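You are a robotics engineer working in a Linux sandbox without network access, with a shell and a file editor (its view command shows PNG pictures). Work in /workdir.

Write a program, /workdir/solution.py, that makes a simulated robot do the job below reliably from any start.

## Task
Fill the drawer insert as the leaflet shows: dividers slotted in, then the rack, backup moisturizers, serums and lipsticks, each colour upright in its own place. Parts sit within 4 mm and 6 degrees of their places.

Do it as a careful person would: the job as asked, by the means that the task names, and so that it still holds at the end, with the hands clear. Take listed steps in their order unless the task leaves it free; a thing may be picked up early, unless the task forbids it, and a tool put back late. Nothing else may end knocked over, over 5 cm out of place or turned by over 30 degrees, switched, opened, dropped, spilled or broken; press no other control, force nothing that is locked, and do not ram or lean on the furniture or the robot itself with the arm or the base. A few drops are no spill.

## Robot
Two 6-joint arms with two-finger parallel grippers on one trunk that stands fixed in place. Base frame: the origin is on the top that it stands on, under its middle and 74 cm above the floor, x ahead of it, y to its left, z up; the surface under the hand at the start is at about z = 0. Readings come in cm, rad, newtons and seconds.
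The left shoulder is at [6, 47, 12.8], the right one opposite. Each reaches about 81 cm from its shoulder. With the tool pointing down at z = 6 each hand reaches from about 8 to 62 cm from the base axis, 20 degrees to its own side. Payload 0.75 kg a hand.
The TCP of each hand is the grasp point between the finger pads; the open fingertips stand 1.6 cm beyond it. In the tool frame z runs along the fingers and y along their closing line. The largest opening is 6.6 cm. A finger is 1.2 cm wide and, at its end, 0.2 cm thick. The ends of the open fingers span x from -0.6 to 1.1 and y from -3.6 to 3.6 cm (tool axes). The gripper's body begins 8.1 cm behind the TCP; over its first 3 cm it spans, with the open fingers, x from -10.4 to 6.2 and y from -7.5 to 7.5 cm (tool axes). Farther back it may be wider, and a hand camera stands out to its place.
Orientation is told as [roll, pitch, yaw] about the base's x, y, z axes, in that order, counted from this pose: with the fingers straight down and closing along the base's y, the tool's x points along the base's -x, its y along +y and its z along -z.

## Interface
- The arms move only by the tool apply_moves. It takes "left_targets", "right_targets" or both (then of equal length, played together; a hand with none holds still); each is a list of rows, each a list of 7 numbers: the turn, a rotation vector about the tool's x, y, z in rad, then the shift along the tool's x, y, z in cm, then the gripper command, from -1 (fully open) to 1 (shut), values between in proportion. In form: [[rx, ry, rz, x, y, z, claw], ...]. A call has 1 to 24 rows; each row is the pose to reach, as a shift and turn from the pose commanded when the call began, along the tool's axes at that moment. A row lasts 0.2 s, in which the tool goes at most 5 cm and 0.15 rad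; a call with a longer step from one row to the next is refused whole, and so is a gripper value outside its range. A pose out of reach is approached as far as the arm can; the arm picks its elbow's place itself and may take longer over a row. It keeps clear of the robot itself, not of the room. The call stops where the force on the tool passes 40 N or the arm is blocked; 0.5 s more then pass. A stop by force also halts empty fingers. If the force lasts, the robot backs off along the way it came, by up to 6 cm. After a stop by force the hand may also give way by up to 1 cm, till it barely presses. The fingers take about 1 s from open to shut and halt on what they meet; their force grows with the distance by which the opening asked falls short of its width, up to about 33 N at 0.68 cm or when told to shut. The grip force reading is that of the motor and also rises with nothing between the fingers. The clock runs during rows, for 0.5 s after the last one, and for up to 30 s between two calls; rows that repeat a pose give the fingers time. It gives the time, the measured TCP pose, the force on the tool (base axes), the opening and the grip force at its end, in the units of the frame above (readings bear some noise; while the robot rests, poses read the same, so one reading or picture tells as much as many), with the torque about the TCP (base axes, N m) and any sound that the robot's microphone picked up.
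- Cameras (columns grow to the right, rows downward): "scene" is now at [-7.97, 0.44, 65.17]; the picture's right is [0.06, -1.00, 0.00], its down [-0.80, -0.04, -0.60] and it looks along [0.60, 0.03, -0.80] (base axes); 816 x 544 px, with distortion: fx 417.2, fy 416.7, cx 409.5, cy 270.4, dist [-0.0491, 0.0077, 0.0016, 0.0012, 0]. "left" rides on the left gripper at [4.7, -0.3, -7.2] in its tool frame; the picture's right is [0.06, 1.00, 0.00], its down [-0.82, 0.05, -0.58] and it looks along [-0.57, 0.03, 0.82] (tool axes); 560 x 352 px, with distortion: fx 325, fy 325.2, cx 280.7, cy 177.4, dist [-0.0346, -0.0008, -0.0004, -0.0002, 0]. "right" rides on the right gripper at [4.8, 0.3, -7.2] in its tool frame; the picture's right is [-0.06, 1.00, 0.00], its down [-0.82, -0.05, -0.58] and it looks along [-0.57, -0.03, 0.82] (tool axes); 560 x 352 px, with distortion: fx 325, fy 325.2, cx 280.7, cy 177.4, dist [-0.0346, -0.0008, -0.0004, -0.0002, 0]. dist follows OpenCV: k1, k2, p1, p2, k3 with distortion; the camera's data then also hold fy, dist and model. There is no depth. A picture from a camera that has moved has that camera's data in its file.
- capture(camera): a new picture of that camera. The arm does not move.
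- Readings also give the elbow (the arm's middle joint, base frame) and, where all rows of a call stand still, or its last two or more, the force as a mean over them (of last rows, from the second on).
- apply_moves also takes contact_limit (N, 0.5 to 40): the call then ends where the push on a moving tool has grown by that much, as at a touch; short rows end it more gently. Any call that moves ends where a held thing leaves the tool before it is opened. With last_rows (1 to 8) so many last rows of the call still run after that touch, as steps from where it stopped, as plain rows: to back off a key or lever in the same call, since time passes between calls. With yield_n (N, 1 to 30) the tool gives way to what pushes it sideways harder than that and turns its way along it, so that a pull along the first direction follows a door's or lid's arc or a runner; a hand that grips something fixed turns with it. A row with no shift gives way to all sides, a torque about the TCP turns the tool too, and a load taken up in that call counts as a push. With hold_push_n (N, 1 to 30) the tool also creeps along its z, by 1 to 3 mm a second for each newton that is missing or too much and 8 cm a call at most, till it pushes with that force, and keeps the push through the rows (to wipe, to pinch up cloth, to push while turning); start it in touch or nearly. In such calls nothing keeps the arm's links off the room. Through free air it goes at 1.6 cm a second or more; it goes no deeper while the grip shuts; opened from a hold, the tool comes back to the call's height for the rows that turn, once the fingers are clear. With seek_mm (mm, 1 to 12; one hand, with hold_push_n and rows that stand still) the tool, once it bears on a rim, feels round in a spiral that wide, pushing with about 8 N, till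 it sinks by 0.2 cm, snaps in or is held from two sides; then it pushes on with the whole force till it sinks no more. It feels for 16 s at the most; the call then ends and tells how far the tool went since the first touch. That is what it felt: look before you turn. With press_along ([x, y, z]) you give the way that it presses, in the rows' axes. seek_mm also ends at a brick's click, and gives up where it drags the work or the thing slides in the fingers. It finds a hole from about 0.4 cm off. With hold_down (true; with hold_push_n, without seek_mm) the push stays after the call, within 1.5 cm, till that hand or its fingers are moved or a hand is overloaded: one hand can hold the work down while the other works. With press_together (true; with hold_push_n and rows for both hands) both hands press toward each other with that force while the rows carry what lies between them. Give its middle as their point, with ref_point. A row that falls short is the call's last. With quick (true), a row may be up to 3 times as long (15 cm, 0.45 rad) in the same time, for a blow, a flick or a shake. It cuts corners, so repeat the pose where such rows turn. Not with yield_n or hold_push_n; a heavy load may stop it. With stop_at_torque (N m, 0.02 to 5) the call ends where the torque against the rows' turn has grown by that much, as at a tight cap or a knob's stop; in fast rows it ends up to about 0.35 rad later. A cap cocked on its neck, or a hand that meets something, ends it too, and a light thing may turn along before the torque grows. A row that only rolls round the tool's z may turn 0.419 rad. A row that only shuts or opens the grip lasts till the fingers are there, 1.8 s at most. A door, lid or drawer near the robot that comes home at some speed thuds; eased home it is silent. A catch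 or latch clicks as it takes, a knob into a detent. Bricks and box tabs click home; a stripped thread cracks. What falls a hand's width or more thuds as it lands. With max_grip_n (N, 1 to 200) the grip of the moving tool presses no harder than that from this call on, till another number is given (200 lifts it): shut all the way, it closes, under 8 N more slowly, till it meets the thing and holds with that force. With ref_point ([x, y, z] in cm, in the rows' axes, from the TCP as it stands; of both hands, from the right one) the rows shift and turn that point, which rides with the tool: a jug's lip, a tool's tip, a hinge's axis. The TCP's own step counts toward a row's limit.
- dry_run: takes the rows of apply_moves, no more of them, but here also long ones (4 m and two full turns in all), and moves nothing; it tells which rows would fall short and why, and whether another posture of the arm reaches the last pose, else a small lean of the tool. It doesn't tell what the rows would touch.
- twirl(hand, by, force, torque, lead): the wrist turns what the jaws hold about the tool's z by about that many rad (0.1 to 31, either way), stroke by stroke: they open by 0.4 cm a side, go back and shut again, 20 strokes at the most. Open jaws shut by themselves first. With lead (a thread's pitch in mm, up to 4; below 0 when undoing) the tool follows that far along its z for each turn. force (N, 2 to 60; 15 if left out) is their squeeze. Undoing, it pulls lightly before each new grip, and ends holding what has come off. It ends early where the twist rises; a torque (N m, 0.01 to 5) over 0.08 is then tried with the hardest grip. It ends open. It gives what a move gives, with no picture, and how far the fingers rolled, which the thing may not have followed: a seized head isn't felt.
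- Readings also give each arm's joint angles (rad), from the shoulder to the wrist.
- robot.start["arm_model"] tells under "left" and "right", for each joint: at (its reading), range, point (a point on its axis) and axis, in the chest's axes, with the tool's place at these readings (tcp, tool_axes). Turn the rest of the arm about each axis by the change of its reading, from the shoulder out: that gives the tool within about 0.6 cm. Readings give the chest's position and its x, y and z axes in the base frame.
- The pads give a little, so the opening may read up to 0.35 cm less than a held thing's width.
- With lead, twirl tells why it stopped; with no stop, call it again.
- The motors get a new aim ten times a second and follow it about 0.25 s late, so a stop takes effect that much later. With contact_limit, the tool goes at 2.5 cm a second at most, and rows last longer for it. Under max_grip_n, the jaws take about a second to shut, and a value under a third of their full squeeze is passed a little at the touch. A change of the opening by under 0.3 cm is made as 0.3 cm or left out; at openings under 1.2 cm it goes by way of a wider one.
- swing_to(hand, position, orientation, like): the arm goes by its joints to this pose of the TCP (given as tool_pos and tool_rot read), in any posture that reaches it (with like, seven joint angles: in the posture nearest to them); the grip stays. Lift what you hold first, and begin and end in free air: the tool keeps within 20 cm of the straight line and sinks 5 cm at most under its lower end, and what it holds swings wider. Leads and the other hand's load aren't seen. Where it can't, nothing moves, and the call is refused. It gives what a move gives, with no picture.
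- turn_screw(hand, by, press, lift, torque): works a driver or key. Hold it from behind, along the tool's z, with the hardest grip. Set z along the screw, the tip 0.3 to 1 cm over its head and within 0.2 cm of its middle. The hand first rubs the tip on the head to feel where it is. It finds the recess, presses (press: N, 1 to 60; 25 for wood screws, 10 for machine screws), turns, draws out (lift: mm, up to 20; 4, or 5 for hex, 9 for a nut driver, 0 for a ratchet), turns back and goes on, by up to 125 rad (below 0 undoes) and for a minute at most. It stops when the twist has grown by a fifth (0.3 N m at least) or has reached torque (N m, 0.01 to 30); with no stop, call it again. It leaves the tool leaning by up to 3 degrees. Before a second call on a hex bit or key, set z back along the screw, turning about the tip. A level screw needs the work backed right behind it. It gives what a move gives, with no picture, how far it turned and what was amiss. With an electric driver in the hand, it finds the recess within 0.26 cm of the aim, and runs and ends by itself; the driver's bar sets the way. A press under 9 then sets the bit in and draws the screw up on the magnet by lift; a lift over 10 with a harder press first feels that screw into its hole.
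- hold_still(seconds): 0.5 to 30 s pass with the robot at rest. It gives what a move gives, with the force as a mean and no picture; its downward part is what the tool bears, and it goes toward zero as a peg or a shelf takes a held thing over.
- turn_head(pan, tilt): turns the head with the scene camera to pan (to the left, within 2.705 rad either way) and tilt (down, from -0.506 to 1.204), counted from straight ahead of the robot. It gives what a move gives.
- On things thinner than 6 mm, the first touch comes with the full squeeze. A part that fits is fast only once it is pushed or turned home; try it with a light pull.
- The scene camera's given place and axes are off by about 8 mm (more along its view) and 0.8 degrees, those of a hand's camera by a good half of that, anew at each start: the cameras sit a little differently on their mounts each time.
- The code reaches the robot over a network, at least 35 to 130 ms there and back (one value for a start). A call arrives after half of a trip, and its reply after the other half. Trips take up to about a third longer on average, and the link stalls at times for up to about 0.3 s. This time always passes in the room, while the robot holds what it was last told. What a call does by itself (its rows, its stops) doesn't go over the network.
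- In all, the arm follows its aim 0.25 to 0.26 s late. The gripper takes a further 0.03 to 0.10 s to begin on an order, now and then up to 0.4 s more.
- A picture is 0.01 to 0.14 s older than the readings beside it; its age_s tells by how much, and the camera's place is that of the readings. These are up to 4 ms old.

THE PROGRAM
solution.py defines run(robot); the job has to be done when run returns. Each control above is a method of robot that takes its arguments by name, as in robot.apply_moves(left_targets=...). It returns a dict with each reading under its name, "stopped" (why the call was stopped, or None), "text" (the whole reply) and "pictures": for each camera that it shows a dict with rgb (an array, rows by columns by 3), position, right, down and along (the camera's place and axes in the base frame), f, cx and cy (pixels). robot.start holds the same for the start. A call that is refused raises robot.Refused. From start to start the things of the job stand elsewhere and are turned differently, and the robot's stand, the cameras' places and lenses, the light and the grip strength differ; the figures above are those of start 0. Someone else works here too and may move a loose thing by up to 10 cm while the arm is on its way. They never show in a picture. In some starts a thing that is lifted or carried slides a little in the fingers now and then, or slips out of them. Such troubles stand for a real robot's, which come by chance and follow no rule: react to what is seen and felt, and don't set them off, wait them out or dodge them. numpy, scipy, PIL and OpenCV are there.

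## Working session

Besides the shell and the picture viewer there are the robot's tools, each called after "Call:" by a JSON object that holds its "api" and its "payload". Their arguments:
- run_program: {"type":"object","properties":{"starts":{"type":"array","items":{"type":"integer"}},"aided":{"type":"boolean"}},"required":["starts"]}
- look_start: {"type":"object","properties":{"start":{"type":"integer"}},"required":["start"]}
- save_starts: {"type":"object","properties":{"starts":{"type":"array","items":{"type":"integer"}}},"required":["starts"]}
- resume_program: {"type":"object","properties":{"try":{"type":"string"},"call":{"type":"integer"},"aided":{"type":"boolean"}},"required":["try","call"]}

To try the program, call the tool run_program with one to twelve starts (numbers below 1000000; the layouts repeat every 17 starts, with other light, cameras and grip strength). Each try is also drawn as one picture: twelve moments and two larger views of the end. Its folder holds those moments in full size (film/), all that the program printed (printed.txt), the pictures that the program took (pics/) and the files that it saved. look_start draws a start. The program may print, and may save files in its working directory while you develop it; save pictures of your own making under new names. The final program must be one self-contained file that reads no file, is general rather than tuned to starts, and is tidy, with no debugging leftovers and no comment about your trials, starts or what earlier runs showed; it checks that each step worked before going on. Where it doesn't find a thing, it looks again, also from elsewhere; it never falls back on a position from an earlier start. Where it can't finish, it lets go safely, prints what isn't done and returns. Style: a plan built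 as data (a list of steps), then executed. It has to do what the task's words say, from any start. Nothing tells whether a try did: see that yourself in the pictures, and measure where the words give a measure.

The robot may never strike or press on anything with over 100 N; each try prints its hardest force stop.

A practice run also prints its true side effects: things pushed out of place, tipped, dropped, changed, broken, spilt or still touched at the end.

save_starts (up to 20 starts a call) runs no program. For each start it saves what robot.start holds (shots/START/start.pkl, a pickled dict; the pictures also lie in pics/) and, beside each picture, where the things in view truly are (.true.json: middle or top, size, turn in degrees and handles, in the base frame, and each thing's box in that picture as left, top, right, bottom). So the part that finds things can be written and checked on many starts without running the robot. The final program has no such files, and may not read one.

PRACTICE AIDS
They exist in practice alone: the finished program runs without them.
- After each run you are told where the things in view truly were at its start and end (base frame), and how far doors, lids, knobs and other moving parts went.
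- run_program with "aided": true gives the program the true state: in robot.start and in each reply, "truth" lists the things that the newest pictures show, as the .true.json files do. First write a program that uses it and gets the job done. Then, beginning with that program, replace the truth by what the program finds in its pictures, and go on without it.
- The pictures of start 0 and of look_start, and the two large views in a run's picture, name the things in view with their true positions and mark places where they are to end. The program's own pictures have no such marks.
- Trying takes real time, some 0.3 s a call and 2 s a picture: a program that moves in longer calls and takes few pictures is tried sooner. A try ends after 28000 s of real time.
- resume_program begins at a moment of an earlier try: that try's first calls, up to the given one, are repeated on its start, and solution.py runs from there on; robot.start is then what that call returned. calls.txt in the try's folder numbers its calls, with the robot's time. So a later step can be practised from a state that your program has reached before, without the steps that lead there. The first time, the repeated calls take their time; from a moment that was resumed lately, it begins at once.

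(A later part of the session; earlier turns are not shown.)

View /workdir/v/a.png

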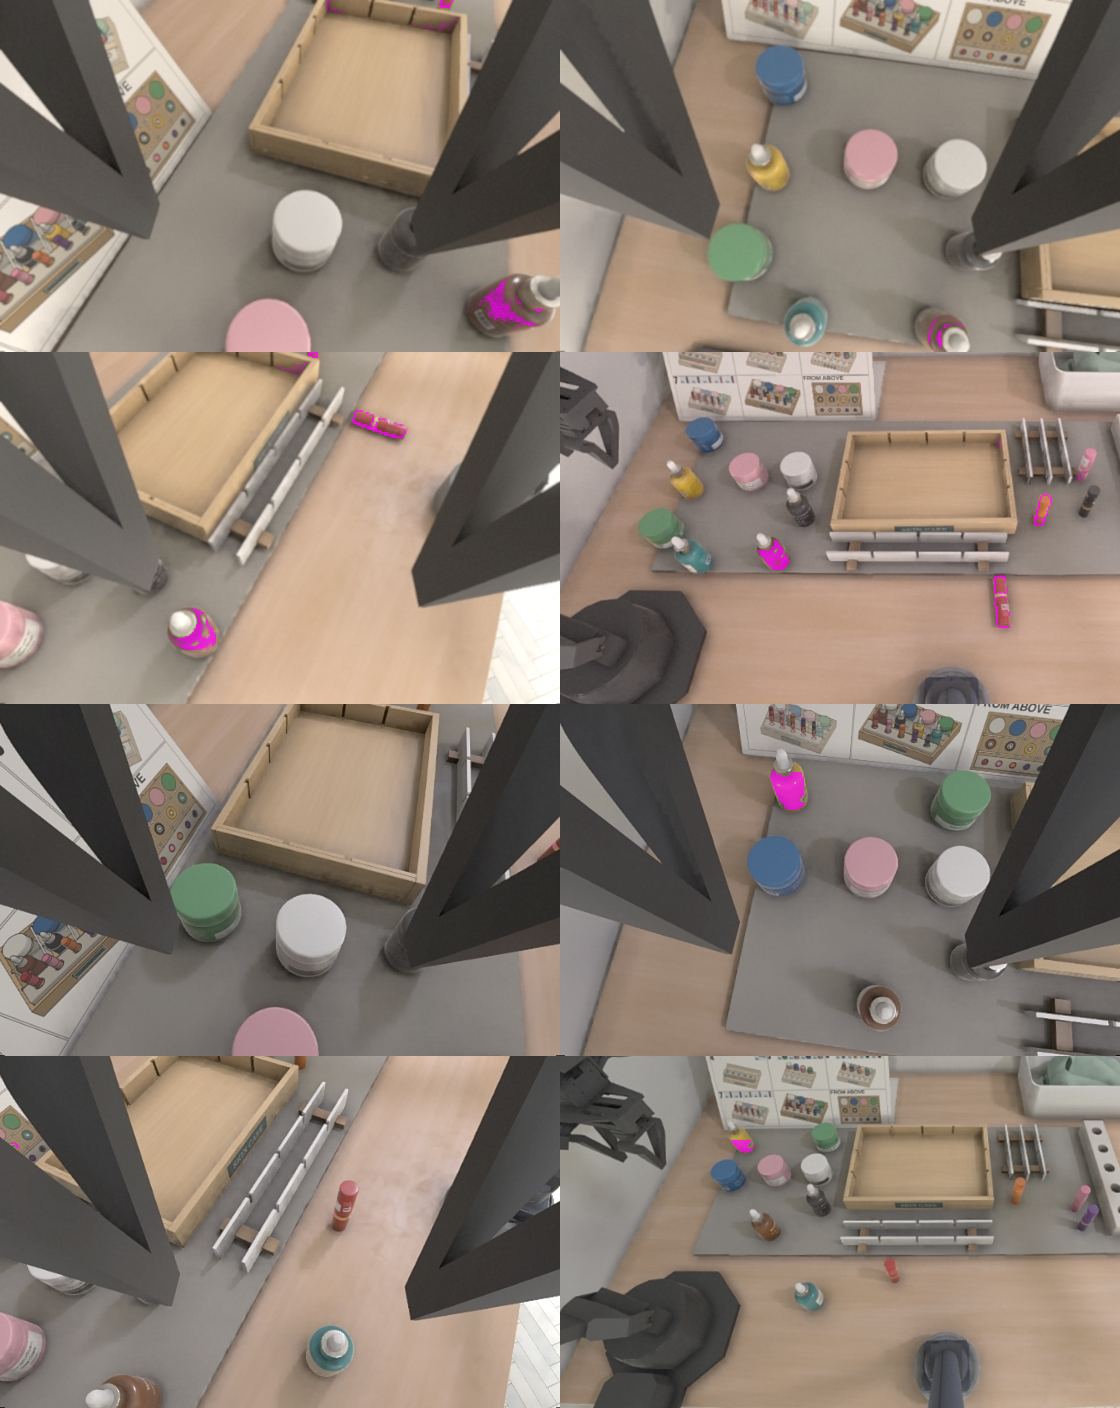

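```bash
cd /workdir && ls && wc -l src/*.py && ls bak
```

```text
bak
dev
old
pics
runs
shots
solution.py
src
start0
v
   117 src/a_geometry.py
   231 src/b_models.py
    81 src/b_parts.py
    39 src/b_r_things.py
    98 src/c_beliefs.py
   244 src/d_vision.py
   199 src/e_finding.py
   113 src/f_hand.py
   172 src/g_arm.py
   255 src/h_world.py
   137 src/i_motion.py
   156 src/j_survey.py
    41 src/k_a_places.py
   157 src/k_grasps.py
    57 src/l_a_watching.py
   240 src/l_b_skills.py
   185 src/m_plan.py
  2522 total
src_001
src_002
src_003
src_004
src_005
src_006
src_007
src_008
src_009
src_010
src_011
```

```bash
cd /workdir && cat src/e_finding.py
```

```text
# ----------------------------------------------------------------------------
# Finding things by their colours and shapes
# ----------------------------------------------------------------------------

GROUNDS = (MATERIAL['table'], MATERIAL['mat'])
DEEPEST_SHADE = 0.8


class Evidence:
    """How much more the pixels of a view look like a material than like what is known to be there."""

    STEP, MOST = 2, 2.5

    def __init__(self, view, scene):
        self.view, self.eye = view, view.T[:3, 3]
        tone = tones(view.smooth[::self.STEP, ::self.STEP])
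        self.grid = tone.shape[:2]
        self.rays = view.rays(np.indices(self.grid)[::-1].reshape(2, -1).T * self.STEP)
        self.depth, self.material, _, _ = cast(scene, self.eye, self.rays)
        self.glaring = view.smooth[::self.STEP, ::self.STEP, :2].min(2).ravel() > GLARE
        self.tone = self._relit(tone.reshape(-1, 3))
        self.likeness = self._likeness(self.tone)
        self.best, self._gains = self.likeness.max(0), {}
        self.grounds = GROUNDS if MATERIAL['mat'] in self.material else GROUNDS[:1]
        self._explain()

    def _relit(self, tone):
        """Takes out the colour cast, the uneven light and the shadows, as the table and the mat show them."""
        ground = np.isin(self.material, GROUNDS + (MATERIAL['wood'],))
        miss = tone - TONES[self.material]
        some = miss[ground][::max(1, ground.sum() // 400)] if ground.any() else miss[:1]
        crowd = np.exp(-0.5 * np.sum(((some[:, None] - some) / [0.4, 0.04, 0.03]) ** 2, 2))
        light = np.average(some, 0, crowd[np.argmax(crowd.sum(1))])
        miss -= light
        bare = ground * np.exp(-0.5 * np.sum((miss / TONE_SPREADS[self.material])[:, 1:] ** 2, 1))
        level = np.zeros(len(tone))
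        for size, brighter, darker in ((31, 0.3, 0.45), (9, 0.12, 0.3)):
            rest = miss[:, 0] - level
            weight = bare * np.exp(-0.5 * (rest / np.where(rest > 0, brighter, darker)) ** 2)
            total, count = (cv2.blur(cv2.blur(np.float32(x).reshape(self.grid), (size, size)), (size, size)).ravel()
                            for x in (weight * rest, weight))
            level += total / (count + 0.05)
        return np.float32(tone - light - np.outer(level, [1, 0, 0]))

    @staticmethod
    def _likeness(tone):
        """The log density of each pixel's tones for each material."""
        shade = np.outer(~np.isin(np.arange(len(TONES)), GROUNDS), [0.4 * SIDE_SHADE, 0, 0])
        centre, scale = TONES - shade, np.hypot(TONE_SPREADS, shade)
        terms = np.float32(np.c_[np.ones_like(centre), -2 * centre, centre ** 2] / np.tile(scale, 3) ** 2)
        miss = terms @ np.c_[tone ** 2, tone, np.ones_like(tone)].T
        density = (1 + miss / 12) ** -7.5 / np.float32(np.prod(scale, 1))[:, None]
        return np.log(density + 0.3 * density[MATERIAL['unknown']] + 0.3)

    def _explain(self):
        self.known = np.full(len(self.rays), -np.inf, np.float32)
        for material in np.unique(self.material):
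            size = 9 if material in (MATERIAL['robot'], MATERIAL['unknown']) else 3
            near = cv2.dilate(np.uint8(self.material == material).reshape(self.grid), np.ones((size, size))).ravel() > 0
            like = self.likeness[list(self.grounds) if material in GROUNDS else [material]].max(0)
            if material not in GROUNDS:
                like = np.where((like > self.best - self.MOST) | (material == MATERIAL['unknown']), self.best, like)
            np.maximum(self.known, like, out=self.known, where=near)
        np.copyto(self.known, self.best, where=self.glaring & (self.material == MATERIAL['table']))
        self._gains = {}

    def add(self, placed):
        depth, material, _, _ = cast([placed], self.eye, self.rays)
        closer = depth < self.depth
        self.depth[closer], self.material[closer] = depth[closer], material[closer]
        self._explain()

    def gain(self, material):
        """Little is lost where it may be in the shade or bear a white label; nothing is gained where another fits better."""
        if material not in self._gains:
            like, miss = self.likeness[material], self.tone - TONES[material]
            shade = np.clip(-miss[:, 0], 0, DEEPEST_SHADE)
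            miss += np.outer(shade, [1, 0.4 * TONES[material, 1], 0.4 * TONES[material, 2]])
            least = np.clip(0.5 * (3 - np.sum((miss / TONE_SPREADS[material]) ** 2, 1)), -self.MOST, -0.1)
            least[self.likeness[MATERIAL['rubber']] > self.best - 1.0] = -0.1
            self._gains[material] = np.float32(np.clip(like - self.known, least, np.maximum(like - self.best + self.MOST, 0)))
        return self._gains[material]

    def _gain_at(self, materials, at):
        gain = np.zeros(at.shape, np.float32)
        for material in np.unique(materials):
            gain[..., materials == material] = self.gain(material)[at[..., materials == material]]
        return gain

    def rough(self, points, materials):
        """The mean gain at the points of each of many guesses."""
        pixels, depth = self.view.project(points)
        column, row = np.moveaxis(np.clip(np.rint(pixels / self.STEP), 0, np.array(self.grid[::-1]) - 1).astype(int), -1, 0)
        at = row * self.grid[1] + column
        seen = self.view.shows(pixels, depth, 0) & (np.linalg.norm(points - self.eye, axis=-1) < self.depth[at] + 1.0)
        return np.mean(self._gain_at(materials, at) * seen, 1)

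    def exact(self, placed):
        """The gain over the part of a shape that is in sight, and that part's area (cm2)."""
        depth, material, _, _ = cast([placed], self.eye, self.rays)
        at = np.flatnonzero(depth < self.depth + 0.3)
        area = (depth[at] * self.STEP / self.view.focal[0]) ** 2 * (self.rays[at] @ self.view.T[:3, 2]) ** 3
        return np.array([area @ self._gain_at(material[at], at), area.sum()])

    def dismiss(self, material, placed):
        """Takes away what speaks for a material around a shape that was not borne out."""
        covered = np.uint8(cast([placed], self.eye, self.rays)[0] < self.depth + 1.0).reshape(self.grid)
        gain = self.gain(material)
        np.minimum(gain, 0.0, out=gain, where=cv2.dilate(covered, np.ones((7, 7))).ravel() > 0)


class Search:
    """The poses at which a shape at rest explains the most. Guesses are rows of x, y and yaw."""

    def __init__(self, shape, kind, evidences, ground, random):
        self.shape, self.kind, self.evidences, self.ground, self.random = shape, kind, evidences, ground, random
        self.points, self.materials = shape.filling(int(np.clip(50 * shape.radius, 300, 2000)), random)
        self.main = np.bincount(self.materials).argmax()
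        self.dismiss([])

    def dismiss(self, poses):
        """Searches anew, leaving out what these poses explain."""
        for evidence, T in product(self.evidences, poses):
            evidence.dismiss(self.main, Placed(self.shape, T))
        self.poses = sorted((T for stance in self.kind.stances for T in self._best(stance)), key=lambda T: -self.score(T)[0])

    def score(self, T):
        return sum(e.exact(Placed(self.shape, T)) for e in self.evidences)

    def _spread(self, stance, guesses, points):
        """Where points of the shape lie for each guess."""
        local = (points - self.shape.middle) @ stance.R.T
        c, s = np.cos(guesses[:, 2:]), np.sin(guesses[:, 2:])
        level = self.ground(guesses[:, :2])[:, None] + stance.lift + (stance.R @ self.shape.middle)[2]
        return np.stack([guesses[:, :1] + c * local[..., 0] - s * local[..., 1],
                         guesses[:, 1:2] + s * local[..., 0] + c * local[..., 1], level + local[..., 2]], -1)

    def _seeds(self, stance, evidence, count):
        """Guesses that put some point of the shape on a pixel of its main colour; small patches get their share."""
        gain = np.maximum(cv2.blur(evidence.gain(self.main).reshape(evidence.grid), (3, 2)), 0)
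        weight = (gain ** 2 / (cv2.blur(gain, (21, 21)) + 0.3)).ravel() * np.isin(evidence.material, GROUNDS + (MATERIAL['wood'],)) + 1e-9
        rays = evidence.rays[self.random.choice(len(weight), count, p=weight / weight.sum())]
        points = self.random.choice(self.points[self.materials == self.main], count)[:, None]
        guesses = np.c_[np.zeros((count, 2)), self.random.uniform(-np.pi, np.pi, count)]
        for _ in range(2):
            at = self._spread(stance, guesses, points)[:, 0]
            reach = (at[:, 2:] - evidence.eye[2]) / np.minimum(rays[:, 2:], -0.05)
            guesses[:, :2] += (evidence.eye + reach * rays - at)[:, :2]
        return guesses

    def _rough(self, stance, guesses, count):
        points = self._spread(stance, guesses, self.points[:count])
        inside = np.all((points[..., :2] > WORK_AREA[0]) & (points[..., :2] < WORK_AREA[1]), (1, 2))
        return np.where(inside, sum(e.rough(points, self.materials[:count]) for e in self.evidences), -np.inf)

    def _distinct(self, stance, guesses, merits, count, apart):
        chosen, turns = [], self.kind.turns if stance is UPRIGHT else 1
        for _ in range(count):
            best = int(np.argmax(merits))
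            if chosen and merits[best] == -np.inf:
                break
            chosen.append(guesses[best])
            gap = guesses - guesses[best]
            merits = np.where((np.hypot(gap[:, 0], gap[:, 1]) < apart) & (np.abs(wrap(gap[:, 2] * turns)) < 0.6), -np.inf, merits)
        return np.array(chosen)

    def _improved(self, stance, guesses, share, count):
        """Tries random steps along the shape's own axes, and keeps the best for each guess."""
        extent = np.abs(stance.R @ (self.shape.high - self.shape.low))[:2]
        steps = self.random.normal(size=(len(guesses), 24, 3)) * share * np.r_[extent + 3, (extent.min() + 3) / self.shape.radius]
        steps *= np.eye(4, 3, dtype=bool)[np.arange(24) % 4] | (np.arange(24)[:, None] % 4 == 3)
        steps *= 0.15 ** self.random.random((len(guesses), 24, 1))
        steps[:, 0] = 0
        c, s = np.cos(guesses[:, 2:]), np.sin(guesses[:, 2:])
        along, across, turn = np.moveaxis(steps, -1, 0)
        tries = guesses[:, None] + np.stack([c * along - s * across, s * along + c * across, turn], -1)
        merits = self._rough(stance, tries.reshape(-1, 3), count).reshape(len(guesses), -1)
        return tries[np.arange(len(guesses)), merits.argmax(1)], merits.max(1)

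    def twins(self, T):
        """Poses that are easily taken for this one: turned end for end, or moved on by one hole."""
        if MATERIAL['hole'] in self.materials:
            return [T @ pose((s * HOLE_PITCH, 0, 0)) for s in (1, -1)]
        if T[2, 2] < 0.5:
            pivot = pose(apply(T, (0, 0, self.points[self.materials == self.main, 2].max() / 2)))
            return [pivot @ pose(R=rot_z(np.pi)) @ inverse(pivot) @ T]
        return [T @ pose(R=rot_z(np.pi))] if self.kind.turns == 1 else []

    def _best(self, stance):
        few, apart = len(self.points) // 5, min(0.5 * self.shape.radius, 2.5)
        guesses = np.concatenate([self._seeds(stance, e, 2400 // len(self.evidences)) for e in self.evidences])
        merits = self._rough(stance, guesses, few)
        for kept, count, shares in ((16, few, (0.5, 0.5, 0.4, 0.3, 0.2)), (4, len(self.points), (0.3, 0.3, 0.2, 0.2, 0.1, 0.1))):
            guesses = self._distinct(stance, guesses, merits, kept, apart)
            for share in shares:
                guesses, merits = self._improved(stance, guesses, share, count)
        guesses = self._distinct(stance, guesses, merits, 3, 0.6 * apart)
        origins = self._spread(stance, guesses, np.zeros((1, 3)))[:, 0]
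        return [pose(p, rot_z(yaw) @ stance.R) for p, yaw in zip(origins, guesses[:, 2])]
```

```bash
cd /workdir && cat src/j_survey.py src/m_plan.py
```

```text
# ----------------------------------------------------------------------------
# Getting to know the arms and the table
# ----------------------------------------------------------------------------

# The head's pan and tilt for one try after another, and the least support that the insert's edges must then get.
HEAD_AIMS = (((0.0, 0.95), 0.62), ((0.1, 0.85), 0.55), ((-0.1, 1.05), 0.4))
ROUGHLY_SEEN = spread(0.25, 0.006)

# Views for the left arm, mirrored for the right one: (distance, tilt, turn) and (x, y) of what is looked at.
INSERT_VIEWS = ((32.0, 0.6, 0.0), (32.0, 0.7, 0.7), (34.0, 0.85, -0.5))
TABLE_VIEWS = (((42.0, 22.0), (32.0, 0.6, -0.7)), ((36.0, 40.0), (36.0, 0.3, 0.3)), ((20.0, 14.0), (36.0, 0.5, 0.0)))
FURTHER_VIEWS = (((40.0, 46.0), (30.0, 0.25, -0.8)), ((26.0, 30.0), (30.0, 0.2, 1.0)), ((14.0, 24.0), (30.0, 0.3, 0.0)),
                 ((46.0, 14.0), (30.0, 0.3, 0.3)))
CLOSE_VIEWS = ((24.0, 0.3, 0.6), (26.0, 0.6, -0.6))
INSPECTION_VIEW = (32.0, 0.6, -0.6)


def nearby(world, thing):
    return [t for t in world.known([world.mat]) if norm(t.middle - thing.middle) < 4.0 + t.shape.radius]


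def look_from(world, arm, target, how):
    """Takes a picture of a point with the hand's camera, if the arm can."""
    distance, tilt, turn = how
    for q in islice(viewpoints(world, arm, target, distance, tilt, turn * arm.sign), 3):
        try:
            travel(world, arm, q)
        except OutOfReach:
            continue
        return world.look(arm.side)
    return []


def look_around(world, arm, stations):
    views = []
    for (x, y), how in stations:
        views += look_from(world, arm, (x, y * arm.sign, 2.0), how)
    rest(world, arm)
    return views


def free_arms(world):
    return [arm for arm in world.arms.values() if arm.load is None]


def look_closely(world, point):
    """Pictures of a point from several sides, by the nearest free hand that can take them."""
    for arm in sorted(free_arms(world), key=lambda arm: norm(SHOULDERS[arm.side] - point)):
        views = [view for how in CLOSE_VIEWS for view in look_from(world, arm, point, how)]
        if views:
            return views
    return []


def look_over(world):
    """A picture from the head with both arms out of the way."""
    for arm in world.arms.values():
        rest(world, arm)
    return world.look('scene')


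def confirm(world, thing, views):
    """Fits a thing to close views. Tells whether it is about where it was believed to be."""
    guesses = [(thing.T, spread(0.15, 0.01)), (thing.T, spread((0.6, 0.6, 0.2), min(0.1, 0.6 / thing.shape.radius)))]
    there = world.weigh(views, thing, nearby(world, thing), guesses) > GOOD_SUPPORT
    if there and KINDS[thing.kind].turns == 1 and not thing.placed:
        world.check_way_round(thing, views)
    return there


def search(world, things):
    """Looks for things: where they were, then where the head seems to see them, and then all around."""
    views = []
    for thing in things:
        if thing.found:
            views = look_closely(world, thing.middle)
            thing.found = bool(views) and confirm(world, thing, views)
    for stations in ((), TABLE_VIEWS, FURTHER_VIEWS):
        missing = [thing for thing in things if not thing.found]
        if missing:
            world.unexplored = True
            around = [view for arm in free_arms(world) for view in look_around(world, arm, stations)]
            world.find(missing, (around or views) + look_over(world))
            for thing in world.known():
                if thing in missing:
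                    views = look_closely(world, thing.middle) + world.look('scene')
                    if not confirm(world, thing, views):
                        world.find([thing], views)
    world.unexplored = not all(thing.found for thing in world.things.values())
    for thing in things:
        thing.doubted = False


def calibrate(world, arm):
    """Learns where the camera sits on the hand from the fingers, and where the arm truly is from the insert."""
    seen = []
    for how in INSERT_VIEWS:
        views = look_from(world, arm, world.insert.middle + SHOULDERS[arm.side] * [0.0, 0.1, 0.0], how)
        if views and not seen:
            for gap in (4.3, 2.3, FULL_GAP):
                arm.set_gap(gap)
                views = world.look(arm.side)
                fit = world.fit(views, arm.fingers.values())
                note('FINGERS', arm.side, fit.support())  #DBG
        if views:
            fit = world.fit(views, [world.insert], 4, 3 if seen else 12)
            note('SEARCH', 'CALIBRATE', arm.side, *fit.support(), norm(fit.moved), arm.joints.local)  #DBG
            seen += views
    return seen


def level_insert(world):
    """Takes in that the insert lies flat on the mat, unless it is seen to be propped up."""
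    insert = world.insert
    flat = pose(np.r_[insert.T[:2, 3], MAT_HEIGHT], rot_z(heading(insert.T[:3, 0])))
    miss = offset(flat, insert.T)[2:5]
    note('SEARCH', 'LEVEL', miss, np.sqrt(np.diag(world.beliefs.doubt(insert))[2:5]))  #DBG
    if norm(miss[1:]) < 0.02:
        world.beliefs.observe(insert.jacobian()[2:5], miss, np.diag([0.04, 0.003, 0.003]) ** 2)


def take_bearings(world):
    """Finds the insert and calibrates the arms, afresh with another aim of the head if the pictures disagree.

    Returns the hands' views of the insert, and those of the table."""
    blank = world.beliefs.save()
    for (pan, tilt), least in HEAD_AIMS:
        world.forget(blank)
        world.aim_head(pan, tilt)
        if not world.find([world.mat, world.insert], look_over(world)):
            world.insert.loosen(ROUGHLY_SEEN)
            close, views = [], []
            for arm in world.arms.values():
                close += calibrate(world, arm)
                views += look_around(world, arm, TABLE_VIEWS)
            world.check_way_round(world.insert, close)
            note('SEARCH', 'BEARINGS', np.array([world.support([view], world.insert).mean() for view in close]), world.support(close, world.insert).mean())  #DBG
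            if close and world.support(close, world.insert).mean() > least:
                return close, views
    raise Trouble('the insert on its mat is not to be seen')


def survey(world):
    close, views = take_bearings(world)
    level_insert(world)
    views += world.look('scene')
    world.fit(views, [world.insert], tries=3)
    world.fit_mat(views, world.mat.T)
    world.find([thing for thing in world.things.values() if not thing.found], views)
    for thing in world.known():
        if thing.kind.endswith('divider'):
            world.fit(close, [thing])
        if thing.kind == 'short divider':
            world.check_way_round(thing, close + views)
    checkpoint(world, 'survey')  #DBG
    search(world, [thing for thing in world.things.values() if thing.doubted or not thing.found])
# ----------------------------------------------------------------------------
# Getting out of trouble
# ----------------------------------------------------------------------------


def back_off(world, arm):
    """Takes a hand straight up from the work, and notes if it has lost what it held."""
    if arm.load is not None and not grips(arm, arm.load):
        arm.load.attach(None)
        arm.load.doubted, arm.load = True, None
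    if moving_points(arm, arm.q)[:, 2].min() < TALLEST - 3.0:
        arm.follow([raised(arm, arm.q, LIFT * share) for share in eased(6)])
    if arm.load is None and arm.claw > -1.0:
        arm.set_gap(FULL_GAP)


def set_down(world, arm):
    """Puts what a hand holds into the place for a stop that suits its grasp best."""
    planner = Planner(world, arm.load)
    for group in stops(world, arm.load):
        move = cheapest(planner.move(None, place) for place in group)
        if move.arm:
            return Placing(world, arm, move.place).run()
    raise Trouble(f'there is no place to set the {arm.load.name} down')


def lower_and_open(world, arm):
    """Takes what a hand holds down to whatever is below it, and lets go."""
    obstacles, path = Obstacles(world), [arm.q]
    while len(path) < 100:
        points = moving_points(arm, path[-1])
        if obstacles.clearance(points) < 0.6 or np.min(points[:, 2] - world.ground(points[:, :2])) < 0.6:
            break
        path.append(raised(arm, path[-1], -0.5))
    arm.follow(path)
    arm.set_gap(GRIPS[arm.load.kind].opening)
    back_off(world, arm)


def recover(world):
    """Gets both hands clear and empty, and looks again for all that is in doubt."""
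    for arm in world.arms.values():
        back_off(world, arm)
    search(world, [thing for thing in world.things.values() if thing.doubted])
    for arm in world.arms.values():
        if arm.load is not None:
            set_down(world, arm)


def make_room(world, thing, place):
    """Takes away the neighbour that is most in the way of grasping a thing."""
    others = [t for t in world.resting([thing]) if norm(t.middle - thing.middle) < 16.0 and not t.placed and not KINDS[t.kind].turns]
    move = Planner(world, thing, others).first_move(place)
    if move.arm:
        hand = cKDTree(apply(move.start @ move.grasp, hand_skin(GRIPS[thing.kind].opening)))
        for other in sorted(others, key=lambda t: hand.query(apply(t.T, t.shape.skin(0.6)))[0].min()):
            planner = Planner(world, other)
            for group in stops(world, other, thing.middle):
                away = cheapest(planner.move(other.T, stop) for stop in group)
                if away.arm:
                    return transfer(world, other, away)
    outside = np.any(np.abs(apply(inverse(world.insert.T), thing.middle)[:2]) > OUTER)
    if outside and Planner(world, thing, [world.insert]).first_move(place).arm:
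        return shove_insert(world, thing)
    raise Trouble(f'neither hand can get at the {thing.name}')


# ----------------------------------------------------------------------------
# The job
# ----------------------------------------------------------------------------

# A step puts one of the parts whose names begin with part into a place. Later steps can't do without a needed one.
Step = namedtuple('Step', 'part place needed')
MOVES_PER_STEP, PASSES = 9, 2
ALLOWED_SHIFT, ALLOWED_TURN = 0.4, np.radians(6)


def make_plan(world):
    plan = [Step('long divider', in_insert(world, x, 0.0, ACROSS), True) for x in LONG_ROWS]
    plan += [Step('short divider', in_insert(world, SHORT_ROW, y), True) for y in SHORT_GROOVES]
    plan += [Step('rack', in_insert(world, RACK_ROW, 0.0, ACROSS), True)]
    for colours, kind, row in ((JARS, 'jar', JAR_ROW), (SERUMS, 'serum', SERUM_ROW)):
        plan += [Step(f'{colour} {kind}', in_insert(world, row, y), False) for colour, y in zip(colours, CELLS)][::-1]
    return plan + [Step(f'{colour} lipstick', in_rack(world, 2 - k), False) for k, colour in enumerate(LIPSTICKS)]


def sits(thing, place, share=0.8):
    """Whether a thing is in a place, within this share of what the job allows."""
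    seat = place.at(0.0)
    turn = min(norm(offset(T, seat)[3:]) for T in like_poses(thing, thing.T)) if KINDS[thing.kind].turns else angle_between(thing.T[:3, 2], seat[:3, 2])
    return norm(thing.middle - apply(seat, thing.shape.middle)) < share * ALLOWED_SHIFT and turn < share * ALLOWED_TURN


def parts_for(world, step):
    return [thing for thing in world.things.values() if thing.name.startswith(step.part) and not thing.placed]


def is_done(world, step):
    """A part that is seen to sit in the step's place counts as placed, and from then on rides with its base."""
    for thing in parts_for(world, step):
        if thing in world.resting() and not thing.doubted and sits(thing, step.place):
            thing.placed = step.place
            thing.attach(step.place.base)
            thing.put(min(like_poses(thing, thing.T), key=lambda T: norm(offset(T, step.place.at(0.0)))))
    return any(thing.placed is step.place for thing in world.things.values())


def advance(world, step):
    """Makes the next move for a step."""
    parts = parts_for(world, step)
    if not any(thing.found for thing in parts):
        search(world, parts)
    moves = [(Planner(world, thing).first_move(step.place), thing) for thing in parts if thing.found]
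    if not moves:
        raise Trouble(f'no {step.part} is to be seen')
    move, thing = min(moves, key=lambda pair: pair[0].cost)
    if move.arm:
        transfer(world, thing, move)
    else:
        make_room(world, thing, step.place)


def do_step(world, step):
    """Tells whether the step got done."""
    for _ in range(MOVES_PER_STEP):
        if is_done(world, step):
            break
        checkpoint(world, step.part)  #DBG
        try:
            recover(world)
            if not is_done(world, step):
                advance(world, step)
        except Trouble as trouble:
            print(f'{step.part}: {trouble}')
            note('TROUBLE', trouble)  #DBG
    return is_done(world, step)


def inspect(world):
    """Looks at the rack and the goods once more, and takes those that no longer sit in their places off the list."""
    views = [view for arm in free_arms(world) for view in look_from(world, arm, world.insert.middle, INSPECTION_VIEW)]
    placed = [thing for thing in world.things.values() if thing.placed]
    world.insert.loosen(4 * STIRRED)
    world.fit(views, [world.insert, *placed])
    for thing in placed:
        if not thing.kind.endswith('divider') and len(world.support(views, thing)) >= 20:
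            guesses = [(thing.T, 0.1 * STIRRED), (thing.T, spread((0.3, 0.3, 0.1), min(0.05, 0.3 / thing.shape.radius)))]
            support = world.weigh(views, thing, [world.insert], guesses)
            report(world, 'inspect %.2f' % support, thing, thing.placed.base, thing.placed.seat)  #DBG
            if support < 0.7 * LEAST_SUPPORT or not sits(thing, thing.placed, 1.0):
                thing.placed, thing.doubted = None, True


def leave(world):
    """Gets both hands empty and clear of the work, as far as that can be done."""
    for arm, action in product(world.arms.values(), (back_off, set_down, back_off, lower_and_open, rest)):
        if arm.load is not None or action in (back_off, rest):
            try:
                action(world, arm)
            except Trouble as trouble:
                print(trouble)


def carry_out(world, plan):
    for _ in range(PASSES):
        world.barred = []
        if not all(do_step(world, step) or not step.needed for step in plan):
            return
        inspect(world)
        if all(is_done(world, step) for step in plan):
            return


def run(robot):
    world = World(robot)
    plan = make_plan(world)
    try:
        survey(world)
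        carry_out(world, plan)
    except Trouble as trouble:
        print(trouble)
    checkpoint(world, 'end')  #DBG
    leave(world)
    left = [step.part for step in plan if not is_done(world, step)]
    print('Not done: ' + ', '.join(left) if left else 'The insert is filled.')
```

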